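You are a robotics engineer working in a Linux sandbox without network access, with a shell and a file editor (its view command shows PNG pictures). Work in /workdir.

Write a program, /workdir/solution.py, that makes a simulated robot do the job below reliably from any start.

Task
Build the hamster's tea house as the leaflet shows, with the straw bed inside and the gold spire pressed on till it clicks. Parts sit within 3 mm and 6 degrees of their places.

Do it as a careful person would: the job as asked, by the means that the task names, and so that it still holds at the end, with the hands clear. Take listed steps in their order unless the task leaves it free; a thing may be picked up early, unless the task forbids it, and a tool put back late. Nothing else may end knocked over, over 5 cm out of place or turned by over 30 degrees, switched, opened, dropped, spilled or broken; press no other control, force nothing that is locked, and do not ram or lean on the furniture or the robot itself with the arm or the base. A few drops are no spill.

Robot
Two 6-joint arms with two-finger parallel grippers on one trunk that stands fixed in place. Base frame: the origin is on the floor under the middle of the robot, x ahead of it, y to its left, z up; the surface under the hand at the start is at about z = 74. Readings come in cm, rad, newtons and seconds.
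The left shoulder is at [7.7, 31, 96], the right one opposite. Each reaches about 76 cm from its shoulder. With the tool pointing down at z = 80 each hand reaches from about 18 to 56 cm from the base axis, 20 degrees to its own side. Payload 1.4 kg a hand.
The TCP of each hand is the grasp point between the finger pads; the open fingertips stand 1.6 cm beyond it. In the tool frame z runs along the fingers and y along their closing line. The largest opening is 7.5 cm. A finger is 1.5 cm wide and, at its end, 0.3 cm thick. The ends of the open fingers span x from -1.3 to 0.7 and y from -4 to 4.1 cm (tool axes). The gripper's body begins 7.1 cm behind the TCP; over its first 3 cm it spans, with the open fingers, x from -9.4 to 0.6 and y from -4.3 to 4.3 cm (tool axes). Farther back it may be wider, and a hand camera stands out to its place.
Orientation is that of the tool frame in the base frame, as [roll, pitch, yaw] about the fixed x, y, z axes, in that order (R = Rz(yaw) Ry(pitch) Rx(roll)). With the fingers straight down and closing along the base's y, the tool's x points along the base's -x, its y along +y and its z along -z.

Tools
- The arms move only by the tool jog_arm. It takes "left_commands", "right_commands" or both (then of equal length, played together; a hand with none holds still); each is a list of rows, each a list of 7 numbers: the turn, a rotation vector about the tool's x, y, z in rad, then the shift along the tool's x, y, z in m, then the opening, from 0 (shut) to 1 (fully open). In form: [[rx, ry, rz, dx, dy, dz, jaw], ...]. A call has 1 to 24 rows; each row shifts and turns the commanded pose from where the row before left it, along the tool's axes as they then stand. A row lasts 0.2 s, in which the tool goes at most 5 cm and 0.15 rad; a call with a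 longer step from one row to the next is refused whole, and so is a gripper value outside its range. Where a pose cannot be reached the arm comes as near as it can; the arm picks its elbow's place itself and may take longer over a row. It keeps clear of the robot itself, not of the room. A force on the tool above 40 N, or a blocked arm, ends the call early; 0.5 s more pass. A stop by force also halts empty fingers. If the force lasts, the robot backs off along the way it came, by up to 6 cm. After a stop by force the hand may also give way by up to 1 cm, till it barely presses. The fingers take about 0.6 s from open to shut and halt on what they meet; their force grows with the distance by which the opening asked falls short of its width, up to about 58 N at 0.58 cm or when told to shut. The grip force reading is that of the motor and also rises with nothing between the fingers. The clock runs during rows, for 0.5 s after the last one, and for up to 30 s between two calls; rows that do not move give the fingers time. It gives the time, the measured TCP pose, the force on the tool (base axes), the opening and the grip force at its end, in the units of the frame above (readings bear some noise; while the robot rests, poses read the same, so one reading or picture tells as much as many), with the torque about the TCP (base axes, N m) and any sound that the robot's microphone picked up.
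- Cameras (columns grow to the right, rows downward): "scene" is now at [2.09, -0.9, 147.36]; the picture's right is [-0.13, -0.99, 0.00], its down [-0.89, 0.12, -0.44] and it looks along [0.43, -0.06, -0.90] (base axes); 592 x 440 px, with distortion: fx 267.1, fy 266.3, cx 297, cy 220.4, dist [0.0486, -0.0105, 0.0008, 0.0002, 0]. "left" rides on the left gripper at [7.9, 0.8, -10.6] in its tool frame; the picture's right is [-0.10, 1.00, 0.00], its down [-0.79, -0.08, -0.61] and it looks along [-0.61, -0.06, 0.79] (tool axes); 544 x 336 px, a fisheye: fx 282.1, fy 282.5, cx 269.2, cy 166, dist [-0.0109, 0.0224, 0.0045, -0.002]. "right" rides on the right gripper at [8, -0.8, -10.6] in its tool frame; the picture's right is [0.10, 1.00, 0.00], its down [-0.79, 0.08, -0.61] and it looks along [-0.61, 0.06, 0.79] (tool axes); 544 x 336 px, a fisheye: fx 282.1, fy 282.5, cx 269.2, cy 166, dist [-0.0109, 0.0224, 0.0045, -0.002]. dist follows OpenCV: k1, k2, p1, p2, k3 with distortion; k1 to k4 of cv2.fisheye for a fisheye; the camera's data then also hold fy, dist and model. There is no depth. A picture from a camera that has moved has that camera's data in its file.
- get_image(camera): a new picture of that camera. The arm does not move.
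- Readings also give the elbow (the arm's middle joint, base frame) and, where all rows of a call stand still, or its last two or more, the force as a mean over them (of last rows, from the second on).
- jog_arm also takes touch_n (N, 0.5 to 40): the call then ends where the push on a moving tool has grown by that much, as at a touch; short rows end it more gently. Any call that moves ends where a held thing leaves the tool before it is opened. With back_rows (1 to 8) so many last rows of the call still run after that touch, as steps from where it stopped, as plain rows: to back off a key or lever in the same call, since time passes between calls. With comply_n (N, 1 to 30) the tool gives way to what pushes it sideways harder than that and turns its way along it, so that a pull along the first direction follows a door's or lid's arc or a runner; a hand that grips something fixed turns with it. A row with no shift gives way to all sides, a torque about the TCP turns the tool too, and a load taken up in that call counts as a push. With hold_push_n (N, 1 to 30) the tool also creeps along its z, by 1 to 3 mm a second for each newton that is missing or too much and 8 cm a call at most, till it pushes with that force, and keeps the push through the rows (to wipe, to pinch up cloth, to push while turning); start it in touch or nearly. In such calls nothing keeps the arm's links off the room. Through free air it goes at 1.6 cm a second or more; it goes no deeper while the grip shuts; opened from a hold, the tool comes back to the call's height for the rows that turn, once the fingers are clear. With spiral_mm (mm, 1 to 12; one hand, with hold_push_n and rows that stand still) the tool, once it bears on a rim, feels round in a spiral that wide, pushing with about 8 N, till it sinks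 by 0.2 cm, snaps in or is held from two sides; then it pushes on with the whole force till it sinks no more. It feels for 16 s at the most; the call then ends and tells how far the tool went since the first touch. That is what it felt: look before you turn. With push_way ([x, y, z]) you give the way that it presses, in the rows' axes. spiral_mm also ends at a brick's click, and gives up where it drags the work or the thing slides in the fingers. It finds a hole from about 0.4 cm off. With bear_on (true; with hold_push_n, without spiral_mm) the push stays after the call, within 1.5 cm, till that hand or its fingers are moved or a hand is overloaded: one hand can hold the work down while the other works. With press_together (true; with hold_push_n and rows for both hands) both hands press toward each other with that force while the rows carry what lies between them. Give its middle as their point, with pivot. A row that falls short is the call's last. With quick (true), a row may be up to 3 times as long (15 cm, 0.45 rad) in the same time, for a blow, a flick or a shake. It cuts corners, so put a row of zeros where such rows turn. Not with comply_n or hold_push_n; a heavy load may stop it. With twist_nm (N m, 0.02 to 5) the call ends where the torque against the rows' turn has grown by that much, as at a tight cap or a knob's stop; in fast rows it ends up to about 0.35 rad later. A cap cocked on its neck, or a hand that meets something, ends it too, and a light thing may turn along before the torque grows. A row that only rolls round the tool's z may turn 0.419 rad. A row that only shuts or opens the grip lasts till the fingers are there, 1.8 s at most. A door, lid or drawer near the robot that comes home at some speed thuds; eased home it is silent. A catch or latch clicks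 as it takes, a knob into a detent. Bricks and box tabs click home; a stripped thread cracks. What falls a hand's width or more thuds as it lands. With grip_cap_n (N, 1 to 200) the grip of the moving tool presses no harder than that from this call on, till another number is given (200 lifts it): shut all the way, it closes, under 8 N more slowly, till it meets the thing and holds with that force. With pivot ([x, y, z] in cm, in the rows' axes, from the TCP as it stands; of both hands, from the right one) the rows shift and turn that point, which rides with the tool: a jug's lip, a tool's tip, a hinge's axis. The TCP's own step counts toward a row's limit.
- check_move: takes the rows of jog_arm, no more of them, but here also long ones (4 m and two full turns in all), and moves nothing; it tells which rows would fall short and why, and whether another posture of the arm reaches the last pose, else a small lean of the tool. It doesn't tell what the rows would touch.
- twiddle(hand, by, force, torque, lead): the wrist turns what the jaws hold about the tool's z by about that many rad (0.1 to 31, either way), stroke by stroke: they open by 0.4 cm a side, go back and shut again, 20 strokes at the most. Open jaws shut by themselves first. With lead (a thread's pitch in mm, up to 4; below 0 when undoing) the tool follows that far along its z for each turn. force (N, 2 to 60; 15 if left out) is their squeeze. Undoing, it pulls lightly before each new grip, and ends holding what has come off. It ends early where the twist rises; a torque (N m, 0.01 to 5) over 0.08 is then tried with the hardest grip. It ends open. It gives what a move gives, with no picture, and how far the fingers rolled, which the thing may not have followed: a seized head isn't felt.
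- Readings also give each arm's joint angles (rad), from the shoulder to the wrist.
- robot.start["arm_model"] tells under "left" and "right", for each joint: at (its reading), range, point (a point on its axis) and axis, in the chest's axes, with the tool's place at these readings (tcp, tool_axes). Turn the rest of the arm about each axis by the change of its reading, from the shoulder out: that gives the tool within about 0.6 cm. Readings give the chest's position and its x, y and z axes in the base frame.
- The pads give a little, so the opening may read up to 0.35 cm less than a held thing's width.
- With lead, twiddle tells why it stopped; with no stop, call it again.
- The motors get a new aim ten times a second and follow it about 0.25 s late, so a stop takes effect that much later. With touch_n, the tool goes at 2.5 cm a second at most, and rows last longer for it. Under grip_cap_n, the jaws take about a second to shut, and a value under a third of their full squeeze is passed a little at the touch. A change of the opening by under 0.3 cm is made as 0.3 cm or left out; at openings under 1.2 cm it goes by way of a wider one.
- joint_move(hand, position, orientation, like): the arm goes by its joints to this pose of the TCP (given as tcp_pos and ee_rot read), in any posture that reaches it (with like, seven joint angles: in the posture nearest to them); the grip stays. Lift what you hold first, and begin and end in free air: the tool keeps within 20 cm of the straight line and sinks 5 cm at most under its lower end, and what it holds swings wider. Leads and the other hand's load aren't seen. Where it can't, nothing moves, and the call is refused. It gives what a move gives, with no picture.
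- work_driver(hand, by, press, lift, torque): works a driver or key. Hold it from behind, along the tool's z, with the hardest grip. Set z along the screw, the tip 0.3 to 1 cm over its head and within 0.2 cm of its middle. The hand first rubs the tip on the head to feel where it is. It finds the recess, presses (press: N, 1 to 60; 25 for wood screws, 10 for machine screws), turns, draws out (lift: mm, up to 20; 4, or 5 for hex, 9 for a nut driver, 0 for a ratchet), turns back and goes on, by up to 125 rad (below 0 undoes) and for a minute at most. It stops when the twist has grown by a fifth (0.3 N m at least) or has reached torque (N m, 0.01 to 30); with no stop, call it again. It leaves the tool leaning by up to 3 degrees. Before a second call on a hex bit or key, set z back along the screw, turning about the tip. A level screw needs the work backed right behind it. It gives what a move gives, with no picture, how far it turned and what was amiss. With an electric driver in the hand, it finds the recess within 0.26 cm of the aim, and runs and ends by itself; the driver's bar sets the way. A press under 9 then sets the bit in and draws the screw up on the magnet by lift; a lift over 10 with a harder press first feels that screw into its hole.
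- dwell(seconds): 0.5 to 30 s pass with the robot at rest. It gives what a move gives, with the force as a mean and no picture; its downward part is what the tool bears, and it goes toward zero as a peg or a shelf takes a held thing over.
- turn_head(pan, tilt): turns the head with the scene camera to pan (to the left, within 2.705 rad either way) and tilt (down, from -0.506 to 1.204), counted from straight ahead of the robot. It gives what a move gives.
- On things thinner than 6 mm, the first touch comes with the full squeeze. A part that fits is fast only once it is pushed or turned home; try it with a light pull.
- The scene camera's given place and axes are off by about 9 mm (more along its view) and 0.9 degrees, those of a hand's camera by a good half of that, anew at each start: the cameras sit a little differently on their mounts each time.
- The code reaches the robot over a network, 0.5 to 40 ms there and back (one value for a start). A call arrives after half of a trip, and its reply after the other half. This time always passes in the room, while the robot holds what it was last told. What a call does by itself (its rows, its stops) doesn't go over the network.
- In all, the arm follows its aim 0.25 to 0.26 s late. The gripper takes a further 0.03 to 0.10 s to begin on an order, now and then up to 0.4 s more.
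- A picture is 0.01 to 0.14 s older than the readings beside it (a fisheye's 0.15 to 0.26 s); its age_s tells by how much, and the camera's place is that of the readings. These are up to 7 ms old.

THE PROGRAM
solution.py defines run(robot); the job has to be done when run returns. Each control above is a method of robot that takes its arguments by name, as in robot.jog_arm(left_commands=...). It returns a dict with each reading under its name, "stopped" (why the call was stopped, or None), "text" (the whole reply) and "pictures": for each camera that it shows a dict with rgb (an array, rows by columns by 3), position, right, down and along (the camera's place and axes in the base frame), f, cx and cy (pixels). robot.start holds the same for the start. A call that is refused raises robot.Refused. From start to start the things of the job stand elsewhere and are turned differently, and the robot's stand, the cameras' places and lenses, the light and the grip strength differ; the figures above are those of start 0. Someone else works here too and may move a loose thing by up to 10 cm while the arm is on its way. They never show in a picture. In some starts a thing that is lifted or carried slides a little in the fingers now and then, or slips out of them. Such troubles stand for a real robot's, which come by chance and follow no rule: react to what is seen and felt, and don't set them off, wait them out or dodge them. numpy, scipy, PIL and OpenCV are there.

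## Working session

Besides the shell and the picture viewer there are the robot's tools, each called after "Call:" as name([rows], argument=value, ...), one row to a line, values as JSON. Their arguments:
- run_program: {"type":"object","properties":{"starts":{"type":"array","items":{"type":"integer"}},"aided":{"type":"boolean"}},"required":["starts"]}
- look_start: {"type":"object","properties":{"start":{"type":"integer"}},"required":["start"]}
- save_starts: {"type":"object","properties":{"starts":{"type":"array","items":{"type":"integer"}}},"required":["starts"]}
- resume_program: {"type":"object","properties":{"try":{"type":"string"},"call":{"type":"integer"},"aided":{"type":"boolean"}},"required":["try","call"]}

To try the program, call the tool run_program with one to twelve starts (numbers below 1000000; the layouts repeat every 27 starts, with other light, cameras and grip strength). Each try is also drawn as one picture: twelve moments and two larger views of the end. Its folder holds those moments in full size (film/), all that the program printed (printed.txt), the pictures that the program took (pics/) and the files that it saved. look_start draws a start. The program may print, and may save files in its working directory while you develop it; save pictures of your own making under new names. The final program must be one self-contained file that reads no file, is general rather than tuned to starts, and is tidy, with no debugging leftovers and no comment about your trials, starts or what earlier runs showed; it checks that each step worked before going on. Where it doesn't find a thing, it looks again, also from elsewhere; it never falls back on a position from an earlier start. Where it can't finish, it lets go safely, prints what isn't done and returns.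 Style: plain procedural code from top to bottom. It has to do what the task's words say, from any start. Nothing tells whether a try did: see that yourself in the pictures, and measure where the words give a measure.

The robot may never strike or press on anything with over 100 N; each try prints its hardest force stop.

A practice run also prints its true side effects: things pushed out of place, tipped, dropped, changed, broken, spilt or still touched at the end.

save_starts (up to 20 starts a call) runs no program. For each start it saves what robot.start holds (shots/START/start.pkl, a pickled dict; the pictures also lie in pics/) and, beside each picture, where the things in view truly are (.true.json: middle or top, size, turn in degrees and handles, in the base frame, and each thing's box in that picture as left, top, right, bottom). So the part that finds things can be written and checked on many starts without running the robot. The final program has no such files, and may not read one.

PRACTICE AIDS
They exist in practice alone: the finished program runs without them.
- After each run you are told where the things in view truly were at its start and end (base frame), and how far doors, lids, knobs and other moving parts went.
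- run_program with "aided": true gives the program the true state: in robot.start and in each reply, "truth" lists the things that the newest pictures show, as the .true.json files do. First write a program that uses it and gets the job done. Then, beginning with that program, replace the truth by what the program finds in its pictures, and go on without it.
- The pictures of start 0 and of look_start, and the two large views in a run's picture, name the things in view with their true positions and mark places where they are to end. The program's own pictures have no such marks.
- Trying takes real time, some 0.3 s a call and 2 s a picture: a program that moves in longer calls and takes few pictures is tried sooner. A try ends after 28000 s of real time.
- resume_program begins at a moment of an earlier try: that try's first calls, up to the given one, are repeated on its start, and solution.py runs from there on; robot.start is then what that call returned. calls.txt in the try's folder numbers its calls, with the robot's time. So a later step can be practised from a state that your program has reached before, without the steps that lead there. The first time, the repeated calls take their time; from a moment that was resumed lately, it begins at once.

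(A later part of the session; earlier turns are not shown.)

```bash
cd /workdir; cat src/p5*.py
```

```text
# ---------------------------------------------------------------- keeping clear

def balls(arm, q):
    """Middles and radii of balls that cover the arm and its camera; the last four cover the hand."""
    shoulder, elbow, pitch_joint, yaw_joint, t, wrist, R = links(q + bending(q, arm['fault']))
    middles = [*np.linspace(shoulder, elbow, 4), *np.linspace(elbow, pitch_joint, 5)[1:], yaw_joint,
               yaw_joint + 6.5 * wrist[:, 0], t + R @ (arm['eye']['t'] + [0.7, 0, -0.9]), t + R @ [3.5, 0, -12.3],
               *(t + np.array([[-4.4, 0, -12], [-4, 0, -6.5], [-1.5, 0, -3], [0, 0, 0]]) @ R.T)]
    radii = [4.5] * 8 + [4, 4, 2, 1.5, 4, 7, 5, 4]
    return np.array(middles) + arm['foot'] + arm['fault'][6:9], np.array(radii)


def hand_points(arm, q, opening):
    """Balls on the hand (of no size) and round the arm: middles, radii and the berth that each should be given."""
    finger = FINGER_SKIN + opening / 2 * Y
    points = np.vstack([finger, finger * [1, -1, 1], PALM_SKIN])
    R, t = tool_pose(arm, q)
    middles, radii = (values[4:-4] for values in balls(arm, q))
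    return (np.vstack([points @ R.T + t, middles]), np.r_[np.zeros(len(points)), radii],
            np.r_[np.clip(0.22 - 0.07 * points[:, 2], 0, 0.7), np.full(len(radii), 0.7)])


def clearance(points, radii, things):
    """How far each ball stays from the things, up to 3 cm."""
    gaps = np.full(len(points), 3.0)
    for thing in things:
        R, t = world(thing)
        model, local = thing['model'], (points - t) @ R
        near = np.maximum(model['lo'].min(0) - local, local - model['hi'].max(0)).max(1) < radii + gaps
        if near.any():
            gaps[near] = np.minimum(gaps[near], outside(model, local[near]) - radii[near])
    return gaps


def arms_apart(arm, q, other_q=None):
    (a, ra), (b, rb) = balls(arm, q), balls(other(arm), other(arm)['q'] if other_q is None else other_q)
    return (cdist(a, b) - ra[:, None] - rb).min()


def obstacles(*but):
    return [thing for thing in S['things'] + S['room'] if not any(thing is b for b in but)]


def platform(arm, q):
    """The robot's own body where the arm believes it to be, at these joint readings."""
    R, t = forward(q)
    return node(*chain(tool_pose(arm, q), undo((R, t + arm['foot']))), PLATFORM)


def room_at(arm, q, opening, things):
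    """The clearance of the hand, and of what it holds, from these things."""
    points, radii, berth = hand_points(arm, q, opening)
    radii = radii + berth
    if arm['held'] is not None:
        R, t = chain(tool_pose(arm, q), (arm['held']['R'], arm['held']['t']))
        load = arm['held']['kind']['skin'] @ R.T + t
        points, radii = np.vstack([points, load]), np.r_[radii, np.zeros(len(load))]
    return min(clearance(points, radii, things).min(), 2 + clearance(points, radii, [platform(arm, q)]).min() * 2)


def paced(path, speed):
    """Spreads rows over a path of joint readings, `speed` cm to a row and slower at both ends."""
    path = np.array(path)
    poses = [forward(q) for q in path]
    lengths = [max(np.linalg.norm(b[1] - a[1]), 30 * np.linalg.norm(rotv(b[0] @ a[0].T)), 1e-6) for a, b in zip(poses, poses[1:])]
    along = np.r_[0, np.cumsum(lengths)]
    marks = [along[-1]]
    while marks[-1] > 0:
        marks.append(marks[-1] - min(speed, 0.5 * len(marks), 0.7 + 0.6 * marks[-1]))
    return [np.array([np.interp(mark, along, column) for column in path.T]) for mark in marks[-2::-1]]


def straight(arm, start, end):
    """Joint readings along the straight line between two poses of the tool."""
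    turn = rotv(end[0] @ start[0].T)
    count = int(np.linalg.norm(end[1] - start[1])) + 2
    return [joints_for(arm, (rotm(turn * k) @ start[0], start[1] + (end[1] - start[1]) * k))[0] for k in np.linspace(0, 1, count)]


def glide(arm, goal, speed=1.5):
    if not follow(arm, paced(straight(arm, world(arm['tool']), goal), speed)):
        raise Trouble('the arm was stopped')


def raised(arm, pose, height):
    """Joint readings from a pose up to a height. Where the arm is too short for that, the tool leans outward."""
    path, lean = [], 0.0
    out = unit((pose[1] - arm['foot'] - arm['fault'][6:9]) * [1, 1, 0])
    for z in np.linspace(pose[1][2], max(height, pose[1][2]), int(max(height - pose[1][2], 0) / 1.5) + 2):
        while True:
            q, spare = joints_for(arm, (rotm(np.cross(out, Z) * lean) @ pose[0], np.r_[pose[1][:2], z]))
            if spare > 0.6 or lean > 0.7 or not path:
                break
            lean += 0.04
        path.append(np.clip(q, Q_LOW + 0.03, Q_HIGH - 0.03))
    return path


def route(arm, goal):
    """A path to the goal: up, across at the least height that clears everything well, and down. None if there is none."""
    start, things = world(arm['tool']), obstacles(arm['held'])
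    near = np.linalg.norm(goal[1][:2] - start[1][:2]) < 4 and degrees_between(goal[0][:, 0], start[0][:, 0]) < 20
    things += [] if near else [node(model=LOW_AIR)]
    best, lowest = (-9, None), min(start[1][2], goal[1][2])
    for height in np.arange(lowest, 38, 2.0):
        up, down = raised(arm, start, height), raised(arm, goal, height)[::-1]
        across = list(np.linspace(up[-1], down[0], int(np.abs(down[0] - up[-1]).max() / 0.05) + 2))
        room = 2.0
        for q in across[::-1]:
            room = min(room, room_at(arm, q, max(arm['gap'], 7.5 * arm['jaw']), things))
            if room <= best[0]:
                break
        if room > best[0]:
            best = room, up + across + down
        if room >= 2:
            break
    return best[1] if best[0] > 0.7 else None


LOW_AIR = shape([(box(-22, 22, -55, 50, -2, 3.5), ANY)])  # loose parts may lie anywhere in here


def parked(arm):
    return DOWN, arm['foot'] + arm['fault'][6:9] + [20, 15 * arm['side'], 3]


def crosses(arm, path):
    """Whether a path comes too near to the other arm."""
    return min(arms_apart(arm, q) for q in path) < min(4, arms_apart(arm, arm['q']) - 0.5)


def travel(arm, goal):
    """Takes the tool to a pose in free air; the other arm makes way if it has to."""
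    for _ in range(3):
        path = route(arm, goal)
        if path is not None and other(arm)['held'] is None and crosses(arm, path):
            park(other(arm))
        if path is None:
            raise Trouble('there is no free way for the %s hand' % arm['name'])
        if follow(arm, paced(path, 3.5)):
            if not arm['anchored']:
                anchor(arm)
            return
    raise Trouble('the %s arm was stopped on its way' % arm['name'])


def park(arm):
    if np.linalg.norm(arm['tool']['t'] - parked(arm)[1]) > 3:
        path = route(arm, parked(arm))
        if path is None or not follow(arm, paced(path, 3.5)):
            raise Trouble('the %s arm cannot withdraw' % arm['name'])


# ---------------------------------------------------------------- choosing grips and viewpoints

HOVER = 2.0  # how high a part is held over the mouth of its seat while the cameras look
FOLDED = 2.28  # with the elbow bent farther than this, the hand may meet its own arm


def strain(arm, poses, height):
    """How awkward it is for the arm to work at these poses of the tool and at a height over them."""
    q, spare = joints_for(arm, poses)
    spare = np.minimum(spare, joints_for(arm, lifted(poses, height))[1] + 0.35)
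    lean = np.degrees(np.arccos(np.clip(-poses[0][..., 2, 2], -1, 1)))
    cost = (np.maximum(lean - 15, 0) / 25) ** 2 + np.maximum(3 - spare, 0) ** 2 / 3 + np.maximum(poses[0][..., 2, 0], -0.2)
    cost += q ** 2 @ [0, 0, 0, 0, 0.1, 0.05] + 20 * np.maximum(q[..., 2] - FOLDED, 0)
    return np.where((spare > 0.9) & (lean < 78), cost, np.inf)


def finger_room(arm, pose, part, width, around):
    """How cramped it is for the hand to come straight down on a part and shut, and the opening that is best for that."""
    path = [joints_for(arm, lifted(pose, height))[0] for height in (0, 1.5, 3, 5)]
    best = np.inf, None
    for slack in (2.2, 1.2, 0.8):
        room, opening = 2.5, min(width + slack, 7.5)
        for q, gap in [(path[0], width + 0.4)] + [(q, opening) for q in path]:
            points, radii, berth = hand_points(arm, q, gap)
            room = min(room, (clearance(points, radii, around) / berth).min(), 3 * room_at(arm, q, gap, []) - 5)
            if room < 0.45 or clearance(points, radii, [part]).min() < 0.1:
                if gap < opening:
                    return best
                break
        else:
            best = min(best, (0.7 * (2.2 - slack) + 2.5 - room + 6 * max(1 - room, 0), opening))
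            if room > 2:
                break
    return best


def grip_options(part, seats):
    """Each way (cost, arm, number of the hold, seat) to hold the part such that an arm reaches it and one of the seats."""
    sort, options = part['kind'], []
    turns, points, _, dislikes = sort['holds']
    poses = chain(world(part), (turns, points))
    for arm in S['arms']:
        first = strain(arm, poses, 4) + dislikes
        for failed, R in part['failures']:
            first += 2 * (failed is arm) * ((poses[0] * R).sum((1, 2)) > 2.8)
        numbers = np.flatnonzero(first < np.inf)
        for seat in seats:
            poses_there = chain(seat, (turns[numbers], points[numbers]))
            costs = first[numbers] + strain(arm, poses_there, seat[2] + HOVER) + 0.8 * seat[3]
            if sort is SPIRE and seat[2]:
                costs[poses_there[0][:, 2, 2] > -0.76] = np.inf  # too oblique for pressing
            options += [(cost, arm, number, seat) for cost, number in zip(costs, numbers) if cost < np.inf]
    return sorted(options, key=lambda option: option[0])


def plan_grip(part, seats, worst=np.inf):
    """The best grip with room for the fingers at both ends: `hold` is the tool's pose in the part's frame."""
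    sort, best, around, known = part['kind'], None, obstacles(part, part.get('for')), {}
    for cost, arm, number, seat in grip_options(part, seats)[:1500]:
        if cost >= worst:
            break
        R, point, width, _ = (column[number] for column in sort['holds'])
        for bite in sort['bites']:
            hold, key = (R, point - (FINGER_END - bite) * R[:, 2]), (arm['name'], number, bite)
            if key not in known:
                known[key] = finger_room(arm, chain(world(part), hold), part, width, around)
            total = cost + known[key][0] + 1.5 * (1 - bite / sort['bites'][0])
            if total < worst:
                total += 0.6 * finger_room(arm, chain(seat, hold), node(*seat[:2], sort['model']), width, around)[0]
            if total < worst:
                worst = total
                best = dict(arm=arm, hold=hold, point=point, width=width, opening=known[key][1], seat=seat, cost=total)
    return best


def seats_at(sort, pose, depth, drop=0.0):
    """A seat is a pose to let the part go in, how deep it has gone in by then, and how far it has yet to slide down.
    These are all that look alike."""
    return [(pose[0] @ rz(2 * np.pi * k / sort['turns']), pose[1] + drop * Z, depth - drop, drop) for k in range(sort['turns'])]


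def on_mat(sort, R, spot):
    """The pose of a part that is turned so and touches the mat, with its middle over a spot."""
    t = spot - R @ sort['middle']
    return R, t - (sort['model']['points'] @ R[2] + t[2]).min() * Z


def stations(part):
    """Where a part can be set down to be gripped anew: the pose that it then has, and the seats that lead to it."""
    sort, found = part['kind'], []
    others = [thing for thing in S['things'] if thing is not part and thing is not part.get('for') and thing['parent'] is None]
    for R, t in sort['holders']:
        if clearance(sort['skin'] + t, 0 * sort['skin'][:, 0], others[2:]).min() > 0.3:
            found.append(((R, t), seats_at(sort, (R, t), 1.0)))
    if found and world(part)[0][2, 2] > 0.9:
        return found
    under, disc = ground(np.zeros(3), 42, others), lathe(*[(r, 0) for r in np.linspace(0.3, sort['radius'] + 0.7, 8)], n=32)
    spots = [np.array([x, y, 0.0]) for x in np.arange(-12, 13, 4) for y in np.arange(-36, 37, 4)]
    spots = [spot for spot in spots if np.abs(under(np.clip(spot + disc, -42, 42))).max() < 0.1]
    spots.sort(key=lambda spot: abs(abs(spot[1]) - 14) + 0.5 * abs(spot[0] + 6))
    for spot in spots[:8] + spots[8:32:4]:
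        for face, turns in sort['rests'][:2]:
            for yaw in np.arange(0, 2 * np.pi / turns - 0.01, np.pi / 4):
                pose = on_mat(sort, rz(yaw) @ face, spot)
                seats = seats_at(sort, pose, 0)
                for tilt in (-sort['rocks'], sort['rocks']) if face is UPRIGHT and sort['rocks'] else ():
                    seats += [(*on_mat(sort, seat[0] @ ry(tilt), spot), 0, 0) for seat in seats[:sort['turns']]]
                found.append((pose, seats))
    return found


def plan_move(part, seats, stops):
    """The first grip of the easiest way to one of the seats, with so many stops at most to grip the part anew."""
    best = plan_grip(part, seats) if stops == 0 else plan_move(part, seats, stops - 1)
    if stops == 0 or best is not None and (best['cost'] < 6 or stops > 1):
        return best
    ways = []
    for pose, leading in stations(part):
        there = dict(part, R=pose[0], t=pose[1], failures=[], **{'for': part.get('for', part)})
        first, second = grip_options(part, leading), grip_options(there, seats)
        if first and (second or stops > 1):
            ways.append((first[0][0] + (second[0][0] if second else 0), there, leading))
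    for least, there, leading in sorted(ways, key=lambda way: way[0])[:20]:
        worst = np.inf if best is None else best['cost'] - 3
        first = plan_grip(part, leading, worst) if least < worst else None
        second = first and plan_move(there, seats, stops - 1)
        if second and first['cost'] + second['cost'] < worst:
            best = dict(first, cost=first['cost'] + second['cost'] + 3)
            if stops > 1:
                break
    return best


def looking_at(arm, point, distance, heading, slope):
    """The tool's pose in which its camera sees a point, just clear of the fingertips, from this direction."""
    sight = unit(arm['eye']['R'] @ [0, -0.27, 1])
    R = rz(heading) @ ry(slope - np.arctan2(sight[2], -sight[0])) @ DOWN
    return R, point - R @ (arm['eye']['t'] + distance * sight)


def viewpoint(arm, points, things, distances, slopes, across=None, other_q=None):
    """A pose from which the hand's camera sees the points well, if need be from across another line of sight."""
    middle, here, options = points.mean(0), world(arm['tool']), []
    for heading in np.radians(np.arange(-135, 136, 15)):
        for slope in np.radians(slopes):
            for distance in distances:
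                pose = looking_at(arm, middle, distance, heading, slope)
                q, spare = joints_for(arm, pose)
                if spare > 1.5 and q[2] < FOLDED and (other_q is None or min(arms_apart(arm, q, o) for o in other_q) > 6):
                    cost = 0.02 * distance + 0.05 * q[5] ** 2 + 0.003 * np.linalg.norm(pose[1] - here[1])
                    cost += 0.3 * abs(slope - np.radians(slopes[0]))
                    cost += 0 if across is None else np.cos(heading - np.arctan2(across[1], across[0])) ** 2
                    options.append((cost, pose, q))
    best, least = None, np.inf
    for cost, pose, q in sorted(options, key=lambda option: option[0]):
        if cost >= least:
            break
        eye = pose[1] + pose[0] @ arm['eye']['t']
        distance = np.linalg.norm(points - eye, axis=1)
        cost += 1.5 * np.mean(cast(things, eye, (points - eye) / distance[:, None])[0] < distance - 0.5)
        if cost < least and room_at(arm, q, 7.5, obstacles() + [node(model=LOW_AIR)]) > 2.2:
            path = [] if other_q is None else route(arm, pose)
            if other_q is None or path is not None and not crosses(arm, path):
                best, least = pose, cost
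    return best
```

```bash
cd /workdir; cat src/p6*.py src/p7*.py
```

```text
# ---------------------------------------------------------------- looking

MAT_COLOUR = np.array([82, 105, 85.0])


def make_view(picture, camera, parent):
    """A picture on a camera's node, scaled so that the lit mat has its usual colour."""
    rgb = picture['rgb'].astype(np.float32)
    soft = cv2.GaussianBlur(rgb, (0, 0), 1.5)[::2, ::2].reshape(-1, 3)
    warm, blue = np.log((soft[:, [0, 2]] + 8) / (soft[:, [1]] + 8)).T
    mat = soft[(warm < -0.1) & (np.abs(blue + 0.2) < 0.25) & (soft[:, 1] > 28)]
    if len(mat) > 600:
        S['gain'][camera] = MAT_COLOUR / np.median(mat[mat[:, 1] >= np.median(mat[:, 1])], axis=0)
    rgb *= S['gain'].get(camera, 1)
    lens = {key: picture.get(key) for key in ('f', 'fy', 'cx', 'cy', 'dist', 'model')}
    return dict(node(parent=parent), lens=lens, rgb=rgb, maps=colour_maps(rgb))


def take_view(camera, parent):
    return make_view(S['robot'].get_image(camera=camera)['pictures'][camera], camera, parent)


def sights():
    """All that can be seen or can hide something."""
    return S['things'] + S['room'][:1] + [piece for arm in S['arms'] for piece in arm['fingers'] + arm['body']]


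def landmarks():
    return [thing for thing in S['things'] if thing['fixed']]


def share_met(lines, things, wanted):
    """The share of these things' outlines that lay on edges of the pictures."""
    if lines is None:
        return 0.0
    numbers = [k for k, thing in enumerate(things) if any(thing is w for w in wanted)]
    mine = np.isin(lines['number'], numbers) & lines['clear']
    return lines['met'][mine].sum() / (mine.sum() + 3)


def calibrate(arm, views):
    """Finds how the camera sits on its hand, from the fingers' outlines."""
    pieces = arm['fingers'] + arm['body']
    loosen(arm['eye'], leeway(0.45, 0.6), arm['eye']['t'])
    lines = fit([(view, pieces, arm['fingers']) for view in views], [arm['eye']], 24)
    log('mount', arm['name'], share_met(lines, pieces, pieces), arm['eye']['prior'][3] @ arm['eye']['step'])  #D
    snap(views, lines, 'mount')  #D


def fit_widening(mover, views, wanted, spread, pivot, reach, spacing, widths=(1, 1.6, 2.5, 4)):
    """Moves a thing, or a camera's carrier, till the wanted things fit the pictures, searching wider while they fit poorly."""
    things, start, best = sights(), (mover['R'], mover['t']), (-1, None)
    for wider in widths:
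        mover['R'], mover['t'] = start
        loosen(mover, wider * spread, pivot)
        share = share_met(fit([(view, things, wanted) for view in views], [mover], min(int(wider * reach), 70), spacing), things, wanted)
        log('    widen', len(wanted), wider, reach, share, mover['step'])  #D
        if share > best[0] + 0.07:
            best = share, dict(mover)
        if share > 0.6:
            break
    mover.update(best[1])
    return best[0]


def find_board(picture):
    """The board's pose in the robot's frame, from a picture of the scene camera, whose node is put in place too."""
    camera = S['scene']
    camera['R'], camera['t'] = read = camera_pose(picture)
    view = make_view(picture, 'scene', camera)
    flat = np.stack(np.meshgrid(np.arange(0, 100, 0.5), np.arange(-90, 90, 0.5), [MAT_HEIGHT]), -1)[:, :, 0]
    most = 0
    for yaw in np.radians(np.arange(-20, 21, 2)):
        pixels = project(view, flat @ rz(yaw).T)
        green = lookup(view['maps'][GREEN], pixels) * inside(view, pixels)
        green = cv2.GaussianBlur(cv2.blur(green, (int(4 * MAT[0]), int(4 * MAT[1]))), (0, 0), 2)
        if green.max() > most:
            most, board = green.max(), (rz(yaw), rz(yaw) @ flat.reshape(-1, 3)[green.argmax()])
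    if most < 0.2:
        return None
    camera['R'], camera['t'] = chain(undo(board), read)
    share = fit_widening(camera, [view], landmarks(), leeway(1.2, 1.2), np.zeros(3), 8, 5)
    log('board', most, share, show(board))  #D
    R, t = chain(read, undo(world(camera)))
    sight = t - read[1]
    return (rz(rotv(R)[2]), t + sight * (MAT_HEIGHT - t[2]) / sight[2]) if share > 0.35 else None


def scene_view():
    view = take_view('scene', S['scene'])
    fit([(view, sights(), landmarks())], [loosen(S['scene'], leeway(0.1, 0.1), np.zeros(3))], 4)
    return view


def find_leaflet(view):
    """The space to keep out of behind the mat: the leaflet's if that shows, else all where it might stand."""
    leaflet = node(t=(19.5, 0, TABLE_TOP), model=LEAFLET)
    things = sights() + [leaflet]
    lines = fit([(view, things, [leaflet])], [loosen(leaflet, leeway((3, 5, 0.01), (0.1, 0.1, 8)), leaflet['t'])], 40, 3)
    log('leaflet', share_met(lines, things, [leaflet]), show(world(leaflet)))  #D
    if share_met(lines, things, [leaflet]) > 0.35:
        return node(*world(leaflet), leaflet_space(22.5))
    return node(t=(15.5, 0, TABLE_TOP), model=leaflet_space(36))


def hand_view(arm):
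    """A picture from a hand at rest, with the hand fitted to the landmarks."""
    view = take_view(arm['name'], arm['eye'])
    spread = np.linalg.cholesky(uncertainty(arm)[2])
    blur = view['lens']['f'] * (np.linalg.norm(spread[:3]) / 25 + np.linalg.norm(spread[3:]))
    view['share'] = fit_widening(arm['tool'], [view], landmarks(), spread, arm['tool']['t'], np.clip(1.5 * blur, 8, 50), 5)
    return view


def look(arms, part=None, spread=None, pivot=None, reach=12):
    """Finds where these hands truly are, and fits a part within its spread. Gives the views and how well the part fits."""
    rest(arms[0], 3)
    views, things, share = [hand_view(arm) for arm in arms], sights(), 0.0
    free, wanted = [arm['tool'] for arm in arms], [mark for mark in landmarks() if mark is not part]
    if part is not None:
        fit_widening(part, views, [part], spread, pivot, reach, 3, (1, 2.5))
        free, wanted = free + [part], wanted + [part]
    lines = fit([(view, things, wanted) for view in views], free, 4, 3.5)
    snap(views, lines)  #D
    if part is not None:
        share = share_met(lines, things, [part])
    log('look', [(a['name'], round(v['share'], 2), difference(world(a['tool']), tool_pose(a, a['q'])) * [1, 1, 1, 57, 57, 57]) for a, v in zip(arms, views)])  #D
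    if part is not None: log('  part', part['kind']['name'], share, part['prior'][3] @ part['step'] * [1, 1, 1, 57, 57, 57], show(world(part)))  #D
    for arm, view in zip(arms, views):
        if view['share'] > 0.3:
            learn(arm)
    return views, share


# ---------------------------------------------------------------- finding loose parts

def middle_of(part):
    R, t = world(part)
    return t + R @ part['kind']['middle']


def ground(centre, radius, things):
    """A function that gives the height of the surface under points near the centre."""
    steps = np.arange(-radius, radius + 0.2, 0.2)
    eye = np.r_[centre[:2], 600]
    rays = np.stack(np.meshgrid(steps, steps, [-600], indexing='ij'), -1).reshape(-1, 3)
    rays /= np.linalg.norm(rays, axis=1)[:, None]
    heights = np.maximum(600 + cast(things, eye, rays)[0] * rays[:, 2], TABLE_TOP).reshape(len(steps), -1)
    return lambda points: heights[tuple(np.clip(np.round((points[:, :2] - centre[:2] + radius) / 0.2), 0, len(steps) - 1).astype(int).T)]


def stray_colour(view, sort, things):
    """A map of the pixels in the part's own colour that no known thing accounts for."""
    own = view['maps'][sort['colour']]
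    pixels = np.stack(np.meshgrid(np.arange(0, own.shape[1], 2), np.arange(0, own.shape[0], 2)), -1)
    colour = cast(things, world(view)[1], rays_of(view, pixels.reshape(-1, 2)))[1].reshape(pixels.shape[:2])
    known = cv2.dilate(np.isin(colour, (sort['colour'], HAND)).astype(np.uint8), np.ones((3, 3), np.uint8))
    return own * (1 - cv2.resize(known, own.shape[::-1], interpolation=cv2.INTER_NEAREST))


def likely_places(view, sort, stray, count):
    """Places on the table where the stray colour gathers in a patch of the part's size."""
    flat = np.stack(np.meshgrid(np.arange(-21, 24, 0.25), np.arange(-56, 52, 0.25), [0.5 * sort['middle'][2]]), -1)[:, :, 0]
    pixels = project(view, flat)
    plan = lookup(stray, pixels) * inside(view, pixels, 0)
    size = sort['radius'] / 0.25
    patch = cv2.GaussianBlur(plan, (0, 0), 0.4 * size) - 0.7 * cv2.GaussianBlur(plan, (0, 0), size)
    places = []
    while len(places) < count and patch.max() > 0.04:
        places.append(flat.reshape(-1, 3)[patch.argmax()])
        patch[np.linalg.norm(flat - places[-1], axis=2) < 1.2 * sort['radius']] = 0
    return places


def patch_of(view, sort, stray, place, things):
    """A grid of pixels round a place, with their rays, their colours and how far known things let them see."""
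    eye = world(view)[1]
    half = 1.5 * sort['radius'] * view['lens']['f'] / np.linalg.norm(place - eye)
    pixels = project(view, place) + np.stack(np.meshgrid(*[np.linspace(-half, half, 30)] * 2), -1)
    rays, seen = rays_of(view, pixels.reshape(-1, 2)), inside(view, pixels, 0).ravel()
    return dict(eye=eye, rays=rays[seen], far=cast(things, eye, rays[seen])[0], stray=lookup(stray, pixels).ravel()[seen],
                maps=np.array([lookup(one, pixels).ravel()[seen] for one in view['maps']]))


def overlap(patch, part):
    """How well the part's colours cover those of a patch (0 to 1), and the shift that would centre them."""
    far, colour, _, _ = cast([part], patch['eye'], patch['rays'])
    shown = far < patch['far'] + 0.3
    tinted = np.flatnonzero(shown & (colour != ANY))
    own = shown & (colour == part['kind']['colour'])
    if not own.any() or patch['stray'].sum() < 1:
        return 0.0, np.zeros(3)
    rays = np.array([patch['stray'] @ patch['rays'], patch['rays'][own].sum(0)])
    ends = rays * (middle_of(part) - patch['eye'])[2] / rays[:, 2:]
    return patch['maps'][colour[tinted], tinted].sum() / (len(tinted) + patch['stray'][~own].sum()), ends[0] - ends[1]


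def lay(part, R, middle, under, downhill):
    """Lays a part, turned so, on the surface under its middle; over a step it leans till it lies lowest."""
    sort, lowest = part['kind'], np.inf
    for lean in np.arange(0, 0.75 if downhill.any() else 0.01, 0.07):
        leaned = rotm(np.cross(Z, downhill) * lean) @ R
        points = (sort['sole'] - sort['middle']) @ leaned.T + middle
        rise = (under(points) - points[:, 2]).max()
        if rise < lowest - 0.03:
            lowest, part['R'], part['t'] = rise, leaned, middle - leaned @ sort['middle'] + rise * Z


def resting_spread(part, shift, turn):
    """A part that lies level can only slide and swivel; one that leans over a step is less sure."""
    up = Z @ world(part)[0]
    level = min(abs(degrees_between(up, Z) - degrees_between(Z @ face, Z)) for face, _ in part['kind']['rests']) < 2.5
    return leeway((shift, shift, 0.04 if level else 0.2), (0.7, 0.7, turn) if level else (4, 4, turn))


def guesses(patch, part, place, things):
    """Ways for the part to rest near a place, the best match first."""
    sort, found = part['kind'], []
    under = ground(place, 2 * sort['radius'] + 1, things)
    ring = lathe((0.8 * sort['radius'], 0))
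    slope = under(place + ring) @ ring
    downhill = -unit(slope) * (np.linalg.norm(slope) > sort['radius'])
    for face, turns in sort['rests']:
        for yaw in np.arange(0, 2 * np.pi / turns - 0.01, np.pi / 12):
            middle = place
            for _ in range(3):
                lay(part, rz(yaw) @ face, middle, under, downhill)
                match, shift = overlap(patch, part)
                found.append((match, part['R'], part['t']))
                middle = middle + shift * min(1, 0.5 * sort['radius'] / (np.linalg.norm(shift) + 1e-6))
            found[-3:] = [max(found[-3:], key=lambda guess: guess[0])]
    return sorted(found, key=lambda guess: -guess[0])


def find_in(view, part):
    """Looks for a part all over a picture and leaves it at the best match. Tells how good that is (0 to 1)."""
    sort, things = part['kind'], [thing for thing in sights() if thing is not part]
    solid = [thing for thing in S['things'] if thing is not part and thing['parent'] is None]
    stray, before = stray_colour(view, sort, things), dict(part)
    best = 0.0, part['R'], part['t']
    for place in likely_places(view, sort, stray, 3):
        patch = patch_of(view, sort, stray, place, things)
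        for first, part['R'], part['t'] in [(overlap(patch, before)[0], *world(before))] + guesses(patch, part, place, solid)[:4]:
            if first > 0.2 and first > 0.6 * best[0]:
                loosen(part, resting_spread(part, 0.5, 8), middle_of(part))
                reach = int(np.clip(view['lens']['f'] / np.linalg.norm(place - patch['eye']), 6, 16))
                lines = fit([(view, things + [part], [part])], [part], reach, 2.5)
                merit = (overlap(patch, part)[0] + share_met(lines, things + [part], [part])) / 2
                log('    guess', sort['name'], place, first, merit, show(world(part)))  #D
                if merit > best[0]:
                    best = merit, part['R'], part['t']
    merit, part['R'], part['t'] = best
    if sort is STOREY:  # its ends look alike: the top is where it was before, or else where toppling off the mat takes it
        outward = unit(part['t'] - np.clip(part['t'], (4 - MAT[0], 4 - MAT[1], -9), (MAT[0] - 4, MAT[1] - 4, 9)))
        if part['R'][:, 2] @ (before['R'][:, 2] + 0.5 * outward) < 0:
            part['R'], part['t'] = chain(world(part), (DOWN, 2 * sort['middle']))
    log('find', sort['name'], merit, show(world(part)))  #D
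    return merit


# ---------------------------------------------------------------- picking up

def spot(view, part, least=0.4):
    """Takes a part's place from a picture, if it shows there."""
    before = part['R'], part['t']
    if find_in(view, part) > least:
        part['fixed'], part['lost'] = False, False
        return True
    part['R'], part['t'] = before
    return False


def glance(part, point):
    """Looks for a part with the camera of a hand that can see this point of the table."""
    for arm in sorted(S['arms'], key=lambda arm: -arm['side'] * point[1]):
        pose = viewpoint(arm, point + lathe((2, 0.5), n=6), obstacles(part), (24, 28, 33), (75, 60, 45))
        if pose is not None and route(arm, pose) is not None:
            travel(arm, pose)
            set_jaws(arm, 7.5)
            return spot(look([arm])[0][0], part, 0.45)
    return False


def locate(part):
    """Finds a part anew: the head's camera gives a hint, and the hands' cameras search the table from there."""
    for arm in S['arms']:
        park(arm)
    hint = middle_of(part)
    if spot(scene_view(), part, 0.15) and glance(part, middle_of(part)):
        return
    points = [np.array([x, y, 0.0]) for x in (-12, 11) for y in (-42, -26, -9, 9, 26, 42)]
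    for point in [hint * [1, 1, 0]] + sorted(points, key=lambda point: np.linalg.norm(point - hint)):
        if glance(part, point):
            return
    part['lost'] = True
    raise Trouble('the %s is nowhere to be seen' % part['kind']['name'])


def recheck(arm, part, thorough):
    """Looks at a part from the hand over it, and all round it if it is not quite there. Tells whether it is to be seen."""
    if part['fixed']:
        views, share = look([arm], part, leeway((0.08, 0.15, 0.03), (1, 3, 2)), part['t'] + 0.5 * Z)
        return share > 0.3 or spot(views[0], part)
    views, share = look([arm], part, resting_spread(part, 0.3, 4), middle_of(part))
    return share > 0.5 and not thorough or spot(views[0], part)


def nearest_turn(part, hold, pose):
    """Renames the part's like sides so that the hold comes nearest to a pose of the tool. Gives the hold's pose."""
    turns = part['kind']['turns']
    part['R'] = max((part['R'] @ rz(2 * np.pi * k / turns) for k in range(turns)), key=lambda R: np.trace(R @ hold[0] @ pose[0].T))
    return chain(world(part), hold)


def approach(part, seats):
    """Brings a hand close over the part and looks, till the part lies as the grip was planned for."""
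    for attempt in range(6):
        if part['lost']:
            locate(part)
        plan = plan_move(part, seats, 2)
        if plan is None:
            part['lost'] = not part['fixed']
            raise Trouble('there is no way to grip the ' + part['kind']['name'])
        arm, planned = plan['arm'], chain(world(part), plan['hold'])
        log('plan', arm['name'], plan['cost'], 'open', plan['opening'], 'lean', degrees_between(planned[0][:, 2], -Z), show(planned), 'to', show(plan['seat']), plan['seat'][2:])  #D
        part['failures'].append((arm, planned[0]))
        travel(arm, lifted(planned, 4))
        set_jaws(arm, plan['opening'])
        for close in (False, True):
            part['lost'] = not recheck(arm, part, attempt == 0 and not close)
            pose = nearest_turn(part, plan['hold'], planned)
            moved = difference(pose, planned, FINGER_END * Z)
            if part['lost'] or np.linalg.norm(moved[:3]) > 0.7 or np.linalg.norm(moved[3:]) > 0.15:
                break
            if close:
                return plan
            glide(arm, lifted(pose, 1.8), 1.0)
        part['failures'].pop()
    raise Trouble('the %s does not lie still' % part['kind']['name'])


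def grasp(part, plan):
    """Goes down on the part and shuts the fingers, which square it up between them."""
    arm, goal = plan['arm'], chain(world(part), plan['hold'])
    trim(arm, lifted(goal, 1.5), FINGER_END * Z, (0.15, 0.5, 2, 2))
    glide(arm, lifted(goal, 0.4), 0.7)
    trim(arm, goal, FINGER_END * Z, (0.1, 0.1, 1.5, 1.5))
    log('grasp miss', difference(goal, world(arm['tool']), FINGER_END * Z))  #D
    arm['width'] = plan['width']
    set_jaws(arm, 0, grip_cap_n=20 if part['kind'] is BED else 35)
    log('gap', arm['gap'], 'force', S['reply'][arm['name'] + '_grip_force'])  #D
    if not holding(arm):
        raise Trouble('the fingers have missed the ' + part['kind']['name'])
    part['from'] = (*world(part), part['fixed'])
    attach(part, arm['tool'])
    point = part['R'] @ plan['point'] + part['t']
    part['R'] = rotm(np.cross(part['R'] @ plan['hold'][0][:, 1], Y)) @ part['R']
    part['t'] = point * [1, 0, 1] - part['R'] @ plan['point']
    arm['held'], arm['bound'], part['fixed'] = part, plan['seat'], False


def pick(part, seats):
    """Takes a part up. Gives the arm, which is bound for one of the seats or for a place on the way."""
    plan = approach(part, seats)
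    grasp(part, plan)
    glide(plan['arm'], lifted(world(plan['arm']['tool']), 3.5), 0.5)
    return plan['arm']
```

```bash
cd /workdir; cat src/p8*.py src/p9*.py src/dev.py x2.py last.py
```

```text
# ---------------------------------------------------------------- putting in place

SHOULDER = np.eye(6)[1]
STIFFNESS = np.array([80, 80, 80, 10, 10, 10]) * 100.0  # N cm per rad


def over(arm, seat, height=0.0):
    """The tool's pose that has the held part at this height over the seat."""
    return chain(lifted(seat, height), undo((arm['held']['R'], arm['held']['t'])))


def lead_point(arm):
    """The point of the held part that meets the seat first, in the tool's frame."""
    return arm['held']['R'] @ arm['held']['kind']['entry'] + arm['held']['t']


def height_over(arm, seat):
    return -difference(over(arm, seat), world(arm['tool']), lead_point(arm))[2]


def seat_for(arm, seats):
    """The seat that is easiest to reach with the part as it is held, or None."""
    part = arm['held']
    costs = [strain(arm, over(arm, seat), seat[2] + HOVER) + 0.8 * seat[3] for seat in seats]
    for k in np.argsort(costs)[:40]:
        there = node(*seats[k][:2], part['model'])
        if costs[k] < np.inf and finger_room(arm, over(arm, seats[k]), there, arm['width'], obstacles(part))[0] < np.inf:
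            return seats[k]
    return None


def watch(arm, seat):
    """Brings the other hand to where its camera sees the held part go into the seat, across the holder's own view."""
    part, watcher = arm['held'], other(arm)
    sort = part['kind']
    poses = [over(arm, seat, height) for height in (0, seat[2] + HOVER)]
    entry = seat[1] + sort['entry'] + seat[2] * Z
    points = entry + np.array([[x, y, z] for x in SIGNS for y in SIGNS for z in (0.3, 1.5)]) * [sort['span'], sort['span'], 1]
    pose = viewpoint(watcher, points, obstacles(part) + arm['fingers'] + arm['body'], (24, 28, 33, 39), (35, 25, 45, 55, 15),
                     entry - world(arm['eye'])[1], [joints_for(arm, pose)[0] for pose in poses])
    log('watch', pose and show(pose))  #D
    if pose is None:
        return [arm]
    travel(watcher, pose)
    if watcher['gap'] < 6:
        set_jaws(watcher, 7.5)
    return [arm, watcher]


def look_at_load(arms, scale):
    """Finds how the part sits between the pads, where it may have slid or swivelled."""
    part = arms[0]['held']
    spread = leeway((0.2, 0.04, 0.2), (0.8, 4, 3 if part['kind'] is TOP_ROOF else 0.8))
    return look(arms, part, scale * spread, Z, 4 + 8 * scale)[0]


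def line_up(arms, seat):
    """Brings the held part just over its seat, as the cameras see it, on the arc by which the shoulder will lower it."""
    arm = arms[0]
    slack = np.array([0.06, 0.2, 1.0, np.clip(4 / arm['held']['kind']['span'], 0.6, 2)])
    for turn in range(6):
        q, point = joints_for(arm, over(arm, seat, seat[2] - 0.05))[0], lead_point(arm)
        rate = difference(tool_pose(arm, q + 1e-3 * SHOULDER), tool_pose(arm, q), point)[2] * 1e3
        goal = tool_pose(arm, q + 0.5 / rate * SHOULDER)
        log('line up', turn, difference(goal, world(arm['tool']), point) * [1, 1, 1, 57, 57, 57])  #D
        if turn == 0:
            glide(arm, lifted(goal, 0.3), 0.8)
        elif not joint_step(arm, goal, point, 1.5 * slack).any():
            return
        trim(arm, goal, point, slack * [1, 1, 1.3, 1] if turn else slack * [1.6, 1, 0.7, 1])
        look_at_load(arms, 0.4)


def lower(arm, seat):
    """Lets the held part down, by small taps till it has entered the seat and then with a light push.
    Gives the height at which it has come to rest."""
    point, stick = lead_point(arm), arm['stick'].copy()
    stalled, least = 0, np.inf
    while stalled < 6:
        height = height_over(arm, seat)
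        stalled, least = stalled + 1 if height > least - 0.03 else 0, min(least, height)
        log('  lower', height, difference(over(arm, seat), world(arm['tool']), point) * [1, 1, 1, 57, 57, 57], 'F', S['reply'][arm['name'] + '_contact_force'])  #D
        if height < 0.03:
            break
        if height > seat[2] - 0.25:
            tap(arm, joint_step(arm, over(arm, seat, height - 0.14), point, (0.04, 0.05, 2, 2)))
        else:
            goal = over(arm, seat, max(height - (0.35 if height > seat[2] - 0.8 or height < 1 else 0.8), -0.15))
            nudge(arm, joint_step(arm, goal, point, (0.15, 0.1, 1.5, 1.5)), 2.0)
    arm['stick'] = stick
    return height


def clicked():
    return 'snap' in S['heard'] or 'click' in S['heard']


def press(arm, seat):
    """Pushes the held part straight down, harder and harder. Tells whether it has clicked."""
    for force in range(5, 36, 3):
        if clicked():
            break
        give = -force * joint_slopes(arm, lead_point(arm))[2] / STIFFNESS
        command(arm, [arm['motor'] + give + np.clip(give, -FRICTION, FRICTION)] * 2)
        log('  press', force, height_over(arm, seat), difference(over(arm, seat), world(arm['tool']), lead_point(arm)) * [1, 1, 1, 57, 57, 57], 'F', S['reply'][arm['name'] + '_contact_force'], clicked())  #D
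    rest(arm)
    return clicked()


def insert(arms, seat):
    """Lines the held part up and lowers it. Where it catches on the rim, it is lifted and tried a little to the side."""
    arm, S['heard'] = arms[0], ''
    for aside in [np.zeros(3)] * 2 + list(lathe((0.1, 0), n=6)[[0, 3, 1, 4, 2, 5]]):
        aimed = (seat[0], seat[1] + aside, *seat[2:])
        line_up(arms, aimed)
        lower(arm, aimed)
        look_at_load(arms, 0.4)
        height = height_over(arm, seat)
        log('lowered', height, difference(seat, world(arm['held'])) * [1, 1, 1, 57, 57, 57])  #D
        if press(arm, seat) if arm['held']['kind'] is SPIRE and height < seat[2] - 0.12 else height < max(0.18, 0.1 * seat[2]):
            return
        glide(arm, lifted(world(arm['tool']), seat[2] + 1 - height), 0.5)
        look_at_load(arms, 1)
    raise Trouble('the %s does not go in' % arm['held']['kind']['name'])


def let_go(arm):
    """Opens the fingers and takes the hand straight up."""
    part, arm['held'] = arm['held'], None
    rest(arm)
    if part is not None:
        attach(part, None)
    set_jaws(arm, max(arm['gap'], arm['width']) + 1.2)
    glide(arm, lifted(world(arm['tool']), 4), 0.8)


def set_down(arm, seat):
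    """Puts the held part on the mat."""
    part = arm['held']
    look_at_load([arm], 1)
    glide(arm, over(arm, seat, 0.8), 0.8)
    trim(arm, over(arm, seat, 0.5), lead_point(arm), (0.3, 0.2, 1.5, 3))
    lower(arm, seat)
    let_go(arm)
    if not recheck(arm, part, True):
        raise Trouble('the %s has rolled away' % part['kind']['name'])


def sits(arms, part, home):
    """Whether the cameras see a part in its place."""
    part['R'], part['t'] = home
    share = look(arms, part, leeway(0.1, 1.2), home[1])[1]
    miss = difference(home, world(part))
    log('placed', share, miss * [1, 1, 1, 57, 57, 57])  #D
    part['fixed'] = share > 0.2
    return share > 0.2 and np.linalg.norm(miss[:3]) < 0.28 and np.degrees(np.linalg.norm(miss[3:])) < 4


def place(arm, seat, base):
    """Takes the held part to a seat, which is on the board or on a base, and sees that it stays there."""
    part = arm['held']
    travel(arm, over(arm, seat, seat[2] + HOVER))
    if not seat[2]:
        return set_down(arm, seat)
    arms = watch(arm, seat)
    views = look_at_load(arms, 1)
    if base is not None:
        on_base = chain(undo(world(base)), seat)
        fit_widening(base, views, [base], leeway((0.1, 0.1, 0.05), (0.5, 0.5, 1)), base['t'], 6, 3, (1,))
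        seat = (*chain(world(base), on_base), *seat[2:])
    insert(arms, seat)
    let_go(arm)
    if not sits(arms, part, lifted(seat, -seat[3])):
        glide(arm, lifted(world(arm['tool']), 3), 1.5)
        if not sits(arms, part, lifted(seat, -seat[3])):
            raise Trouble('the %s has not stayed in its place' % part['kind']['name'])
# ---------------------------------------------------------------- the job

def new_part(sort, at=None):
    """A part in its holder, or one that has yet to be found."""
    part = dict(node(t=(0, 0, -50) if at is None else at, model=sort['model']), kind=sort, fixed=at is not None, lost=at is None, failures=[])
    S['things'].append(part)
    return part


def set_board(board):
    """Takes the board's pose in the robot's frame into each arm's faults."""
    R, t = undo(board)
    for arm in S['arms']:
        arm['fault'][0], arm['fault'][6:9] = rotv(R)[2], R @ arm['foot'] + t - arm['foot']
    take_readings(S['reply'])


def set_up(robot):
    S.update(robot=robot, reply=robot.start, heard='', gain={}, scene=node(), room=[node(model=TABLE), node(model=ROOM_WALL)],
             arms=[new_arm(robot.start, 'left', 1), new_arm(robot.start, 'right', -1)],
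             things=[dict(node(model=model), fixed=True) for model in (board_model(), floor_model())])
    S['parts'] = dict(
        bed=[new_part(BED)], posts=[new_part(POST, at) for at in POST_HOLDERS],
        paper=[new_part(LONG_WALL, PAPER_HOLDER)], doorway=[new_part(LONG_WALL, DOOR_HOLDER)],
        windows=[new_part(SHORT_WALL, at) for at in WINDOW_HOLDERS], railings=[new_part(RAIL, at) for at in RAIL_HOLDERS],
        wide_roof=[new_part(WIDE_ROOF)], storey=[new_part(STOREY)], top_roof=[new_part(TOP_ROOF)], spire=[new_part(SPIRE)])
    set_board((np.eye(3), np.array([45, 0, MAT_HEIGHT])))


def survey():
    """Finds the board, tells the hands where they are, and notes where the loose parts lie."""
    first = [make_view(S['robot'].start['pictures'][arm['name']], arm['name'], arm['eye']) for arm in S['arms']]
    for arm in S['arms']:
        anchor(arm)
        set_jaws(arm, 7.5)
        if not follow(arm, paced(straight(arm, world(arm['tool']), parked(arm)), 3.5)):
            raise Trouble('the %s arm was stopped' % arm['name'])
    for pan, tilt in ((0, 1.05), (0.3, 0.9), (-0.3, 0.9), (0, 0.7)):
        S['robot'].turn_head(pan=pan, tilt=tilt)
        S['robot'].dwell(seconds=0.5)
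        board = find_board(S['robot'].get_image(camera='scene')['pictures']['scene'])
        if board is not None:
            break
    else:
        raise Trouble('the mat with the kit is not to be seen')
    set_board(board)
    view = scene_view()
    S['room'].append(find_leaflet(view))
    for name in ('wide_roof', 'top_roof', 'storey', 'bed', 'spire'):
        spot(view, S['parts'][name][0])
    snap([view], outline(view, sights(), S['things'], 3), 'scene')  #D
    for arm, start_view in zip(S['arms'], first):
        travel(arm, viewpoint(arm, np.array([[0, 4 * arm['side'], DECK]]), [], (32, 35), (70, 60, 50)))
        rest(arm, 3)
        calibrate(arm, [start_view, take_view(arm['name'], arm['eye'])])
        if look([arm])[0][0]['share'] < 0.3:
            raise Trouble('the %s hand does not recognise the board' % arm['name'])
        park(arm)


def steps():
    """The leaflet's steps: a part, what it goes on (the board if nothing is named), its turn and place on that, and how deep."""
    parts = S['parts']
    todo = [(parts['bed'][0], None, 0, (MIDDLE, 0, DECK), 0.3)]
    todo += [(post, None, 0, at, 1.0) for post, at in zip(parts['posts'], POST_HOLES)]
    todo += [(wall, None, np.pi / 2, (MIDDLE, y, DECK), 7.2) for wall, y in zip(parts['windows'], (-SIDE, SIDE))]
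    todo += [(parts['doorway'][0], None, 0, (FRONT, 0, DECK), 7.2), (parts['paper'][0], None, 0, (BACK, 0, DECK), 7.2)]
    todo += [(rail, None, 0, (VERANDA, y, 0.2), 1.0) for rail, y in zip(parts['railings'], (5, -5))]
    return todo + [(parts['wide_roof'][0], None, 0, (MIDDLE, 0, DECK + 6.55), 1.0),
                   (parts['storey'][0], parts['wide_roof'][0], 0, (0, 0, 1.2), 1.7),
                   (parts['top_roof'][0], parts['storey'][0], 0, (0, 0, 2.8), 0.8),
                   (parts['spire'][0], parts['top_roof'][0], 0, (0, 0, 4.2), 0.9)]


def resting_places(part):
    return [seat for _, seats in stations(part) for seat in seats]


def recover(part):
    """After a step has gone wrong: draws the hands up, and gives up a part that is no longer between the fingers."""
    for arm in S['arms']:
        if not arm['anchored']:
            anchor(arm)
        if arm['held'] is not None and holding(arm):
            glide(arm, lifted(world(arm['tool']), 2), 0.8)
        elif arm['held'] is not None or arm['jaw'] == 0:
            fell = arm['held'] is not None
            let_go(arm)
            if fell:
                near = np.linalg.norm((part['t'] - part['from'][1])[:2]) < 1
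                part['R'], part['t'], part['fixed'] = part['from'] if near else (*on_mat(part['kind'], part['R'], part['t'] * [1, 1, 0]), False)
                part['lost'] = not near


def bring(part, seats, base=None):
    """Brings a part to one of the seats, by way of others where it has to be gripped anew."""
    setbacks = 0
    for _ in range(14):
        try:
            arm = next((arm for arm in S['arms'] if arm['held'] is part), None)
            if arm is None:
                arm = pick(part, seats)
            else:
                look_at_load([arm], 1)
                arm['bound'] = (setbacks % 3 and seat_for(arm, seats)) or seat_for(arm, resting_places(part)) or arm['bound']
            arrived = any(arm['bound'] is seat for seat in seats)
            place(arm, arm['bound'], base if arrived else None)
            part['failures'] = []
            if arrived:
                return
        except Trouble as trouble:
            log('TROUBLE', trouble)  #D
            setbacks += 1
            if setbacks > 7:
                raise
            recover(part)
    raise Trouble('the %s cannot be brought to its place' % part['kind']['name'])


def clear_the_way(part):
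    """Moves a loose part to a free place now, if the house will stand in the way of gripping it."""
    if part['lost'] or part['kind'] is SPIRE:
        locate(part)
    S['room'].append(node(model=HOUSE))
    hemmed_in = plan_grip(part, seats_at(part['kind'], world(part), 0)[:1], 16) is None
    S['room'].pop()
    log('hemmed in', part['kind']['name'], hemmed_in)  #D
    if hemmed_in and resting_places(part):
        bring(part, resting_places(part))


def install(part, base, yaw, at, depth):
    """A wall can be let go before it is quite down, as it slides the rest of the way in its grooves."""
    pose = chain(world(base or node()), (rz(yaw), np.array(at, float)))
    drops = (0, 0.6, 1.2, 2, 3, 4.5) if depth > 5 else (0,)
    bring(part, [seat for drop in drops for seat in seats_at(part['kind'], pose, depth, drop)], base)


def run(robot):
    cv2.setNumThreads(1)
    set_up(robot)
    survey()
    for name in ('spire', 'storey', 'top_roof'):
        clear_the_way(S['parts'][name][0])
    for step in steps():
        install(*step)
# ---- development aids (never in the final file)
import time, pickle, io, base64, os, traceback
np.set_printoptions(precision=2, suppress=True, linewidth=200)
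DEV = dict(n=0, rec=[], t=0, t0=time.time(), cpu0=time.process_time(), out=None, snaps=True, dir='.')
def log(*a):
    if DEV['out'] is None: DEV['out'] = open(os.path.join(DEV['dir'], 'log.txt'), 'w')
    DEV['out'].write('[%d] ' % DEV['n'] + ' '.join('%.2f' % x if isinstance(x, (float, np.floating)) else str(x) for x in a) + '\n'); DEV['out'].flush()
def _names():
    out = {}
    for k, v in globals().items():
        if k.isupper() and k not in ('S', 'DEV'):
                out[k] = v
                if 'model' in v: out[k + '.model'] = v['model']
            elif isinstance(v, list) and v and isinstance(v[0], dict):
                for i, w in enumerate(v): out['%s.%d' % (k, i)] = w
    return out
def dumps(x):
    ids = {id(v): k for k, v in _names().items()}
    class P(pickle.Pickler):
        def persistent_id(s, o): return ids.get(id(o))
    b = io.BytesIO(); P(b).dump(x); return b.getvalue()
def loads(b):
    names = _names()
    class U(pickle.Unpickler):
        def persistent_load(s, k): return names[k]
    return U(io.BytesIO(b)).load()
def slim(r):
    r = {k: v for k, v in r.items() if k not in ('arm_model',)}
    r['pictures'] = {c: {k: v for k, v in p.items() if k != 'rgb'} for c, p in (r.get('pictures') or {}).items()}
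    return r
def checkpoint(label):
    log('=====', label, 'robot t', DEV['t'], 'real', time.time() - DEV['t0'], 'cpu', time.process_time() - DEV['cpu0'])
    if DEV['snaps']:
        st = {k: v for k, v in S.items() if k not in ('robot', 'views')}; st['reply'] = slim(st['reply'])
        open(os.path.join(DEV['dir'], 'ck_%04d.pkl' % DEV['n']), 'wb').write(dumps(st))
        flush()
def flush():
    if DEV.get('looks'): pickle.dump(DEV['looks'], open(os.path.join(DEV['dir'], 'looks.pkl'), 'wb'))
    if DEV['rec']: pickle.dump(DEV['rec'], open(os.path.join(DEV['dir'], 'rec.pkl'), 'wb'))
class Recorder:
    def __init__(s, robot):
        s.r = robot; s.start = robot.start; s.Refused = robot.Refused
        DEV['rec'].append((DEV['n'], 'start', {}, slim(robot.start)))
    def __getattr__(s, name):
        def call(**k):
            DEV['n'] += 1
            if time.time() - DEV['t0'] > DEV.get('limit', 3300): raise TimeoutError('dev limit')
            try: r = getattr(s.r, name)(**k)
            except s.Refused as e:
                DEV['rec'].append((DEV['n'], name, k, str(e))); log('REFUSED', name, e); raise
            DEV['rec'].append((DEV['n'], name, k, slim(r))); DEV['t'] = r.get('t', DEV['t'])
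            if r.get('truth'): DEV['truth'] = r['truth']
            return r
        return call
def overlay(view, lines, job=0, sc=2):
    im = cv2.resize(np.clip(view['rgb'], 0, 255).astype('u1')[..., ::-1], None, fx=sc, fy=sc, interpolation=cv2.INTER_CUBIC)
    if lines is not None:
        for i in np.flatnonzero(lines['job'] == job) if 'job' in lines else range(len(lines['pixel'])):
            p = (lines['pixel'][i] + .5) * sc - .5
            c = (255, 255, 0) if 'met' not in lines else (0, 255, 0) if lines['met'][i] else (255, 0, 255) if lines['clear'][i] else (255, 100, 0)
            cv2.circle(im, (int(round(p[0] * 16)), int(round(p[1] * 16))), 14, c, -1, cv2.LINE_AA, 4)
    return im[::-1, ::-1].copy() if view['lens']['model'] == 'fisheye' else im
def snap(views, lines, label=''):
    if DEV['snaps']:
        DEV.setdefault('looks', []).append((DEV['n'], [world(v) for v in views], [(t['kind']['name'] if 'kind' in t else '', *world(t), t['parent'] is not None) for t in sights()], dict(S['gain'])))
        for j, v in enumerate(views):
            cv2.imwrite(os.path.join(DEV['dir'], 'o_%04d_%s%d.jpg' % (DEV['n'], label, j)), overlay(v, lines, j), [1, 80])
def show(pose):
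    return 't %s r %s' % (pose[1].round(2), np.degrees(rotv(pose[0])).round(1))
def run(robot):
    robot = Recorder(robot); cv2.setNumThreads(1); done = []
    try:
        if DEV.get('resume'):
            S.update(loads(base64.b64decode(DEV['resume']))); S['robot'] = robot
        else:
            set_up(robot); survey(); S['next'] = 0; checkpoint('surveyed')
            for name in ('spire', 'storey', 'top_roof'): clear_the_way(S['parts'][name][0])
        for k, step in list(enumerate(steps()))[S['next']:LAST]:
            S['next'] = k
            if k in SKIP: continue
            checkpoint('step %d %s' % (k, step[0]['kind']['name']))
            install(*step); done.append(k)
        S['next'] = LAST
        for arm in S['arms']: park(arm)
        view = scene_view(); snap([view], outline(view, sights(), S['things'], 3), 'end')
    except Exception: log(traceback.format_exc()); print(traceback.format_exc()[-400:])
    checkpoint('end'); flush(); print('done', done)
LAST = 15; SKIP = ()
```

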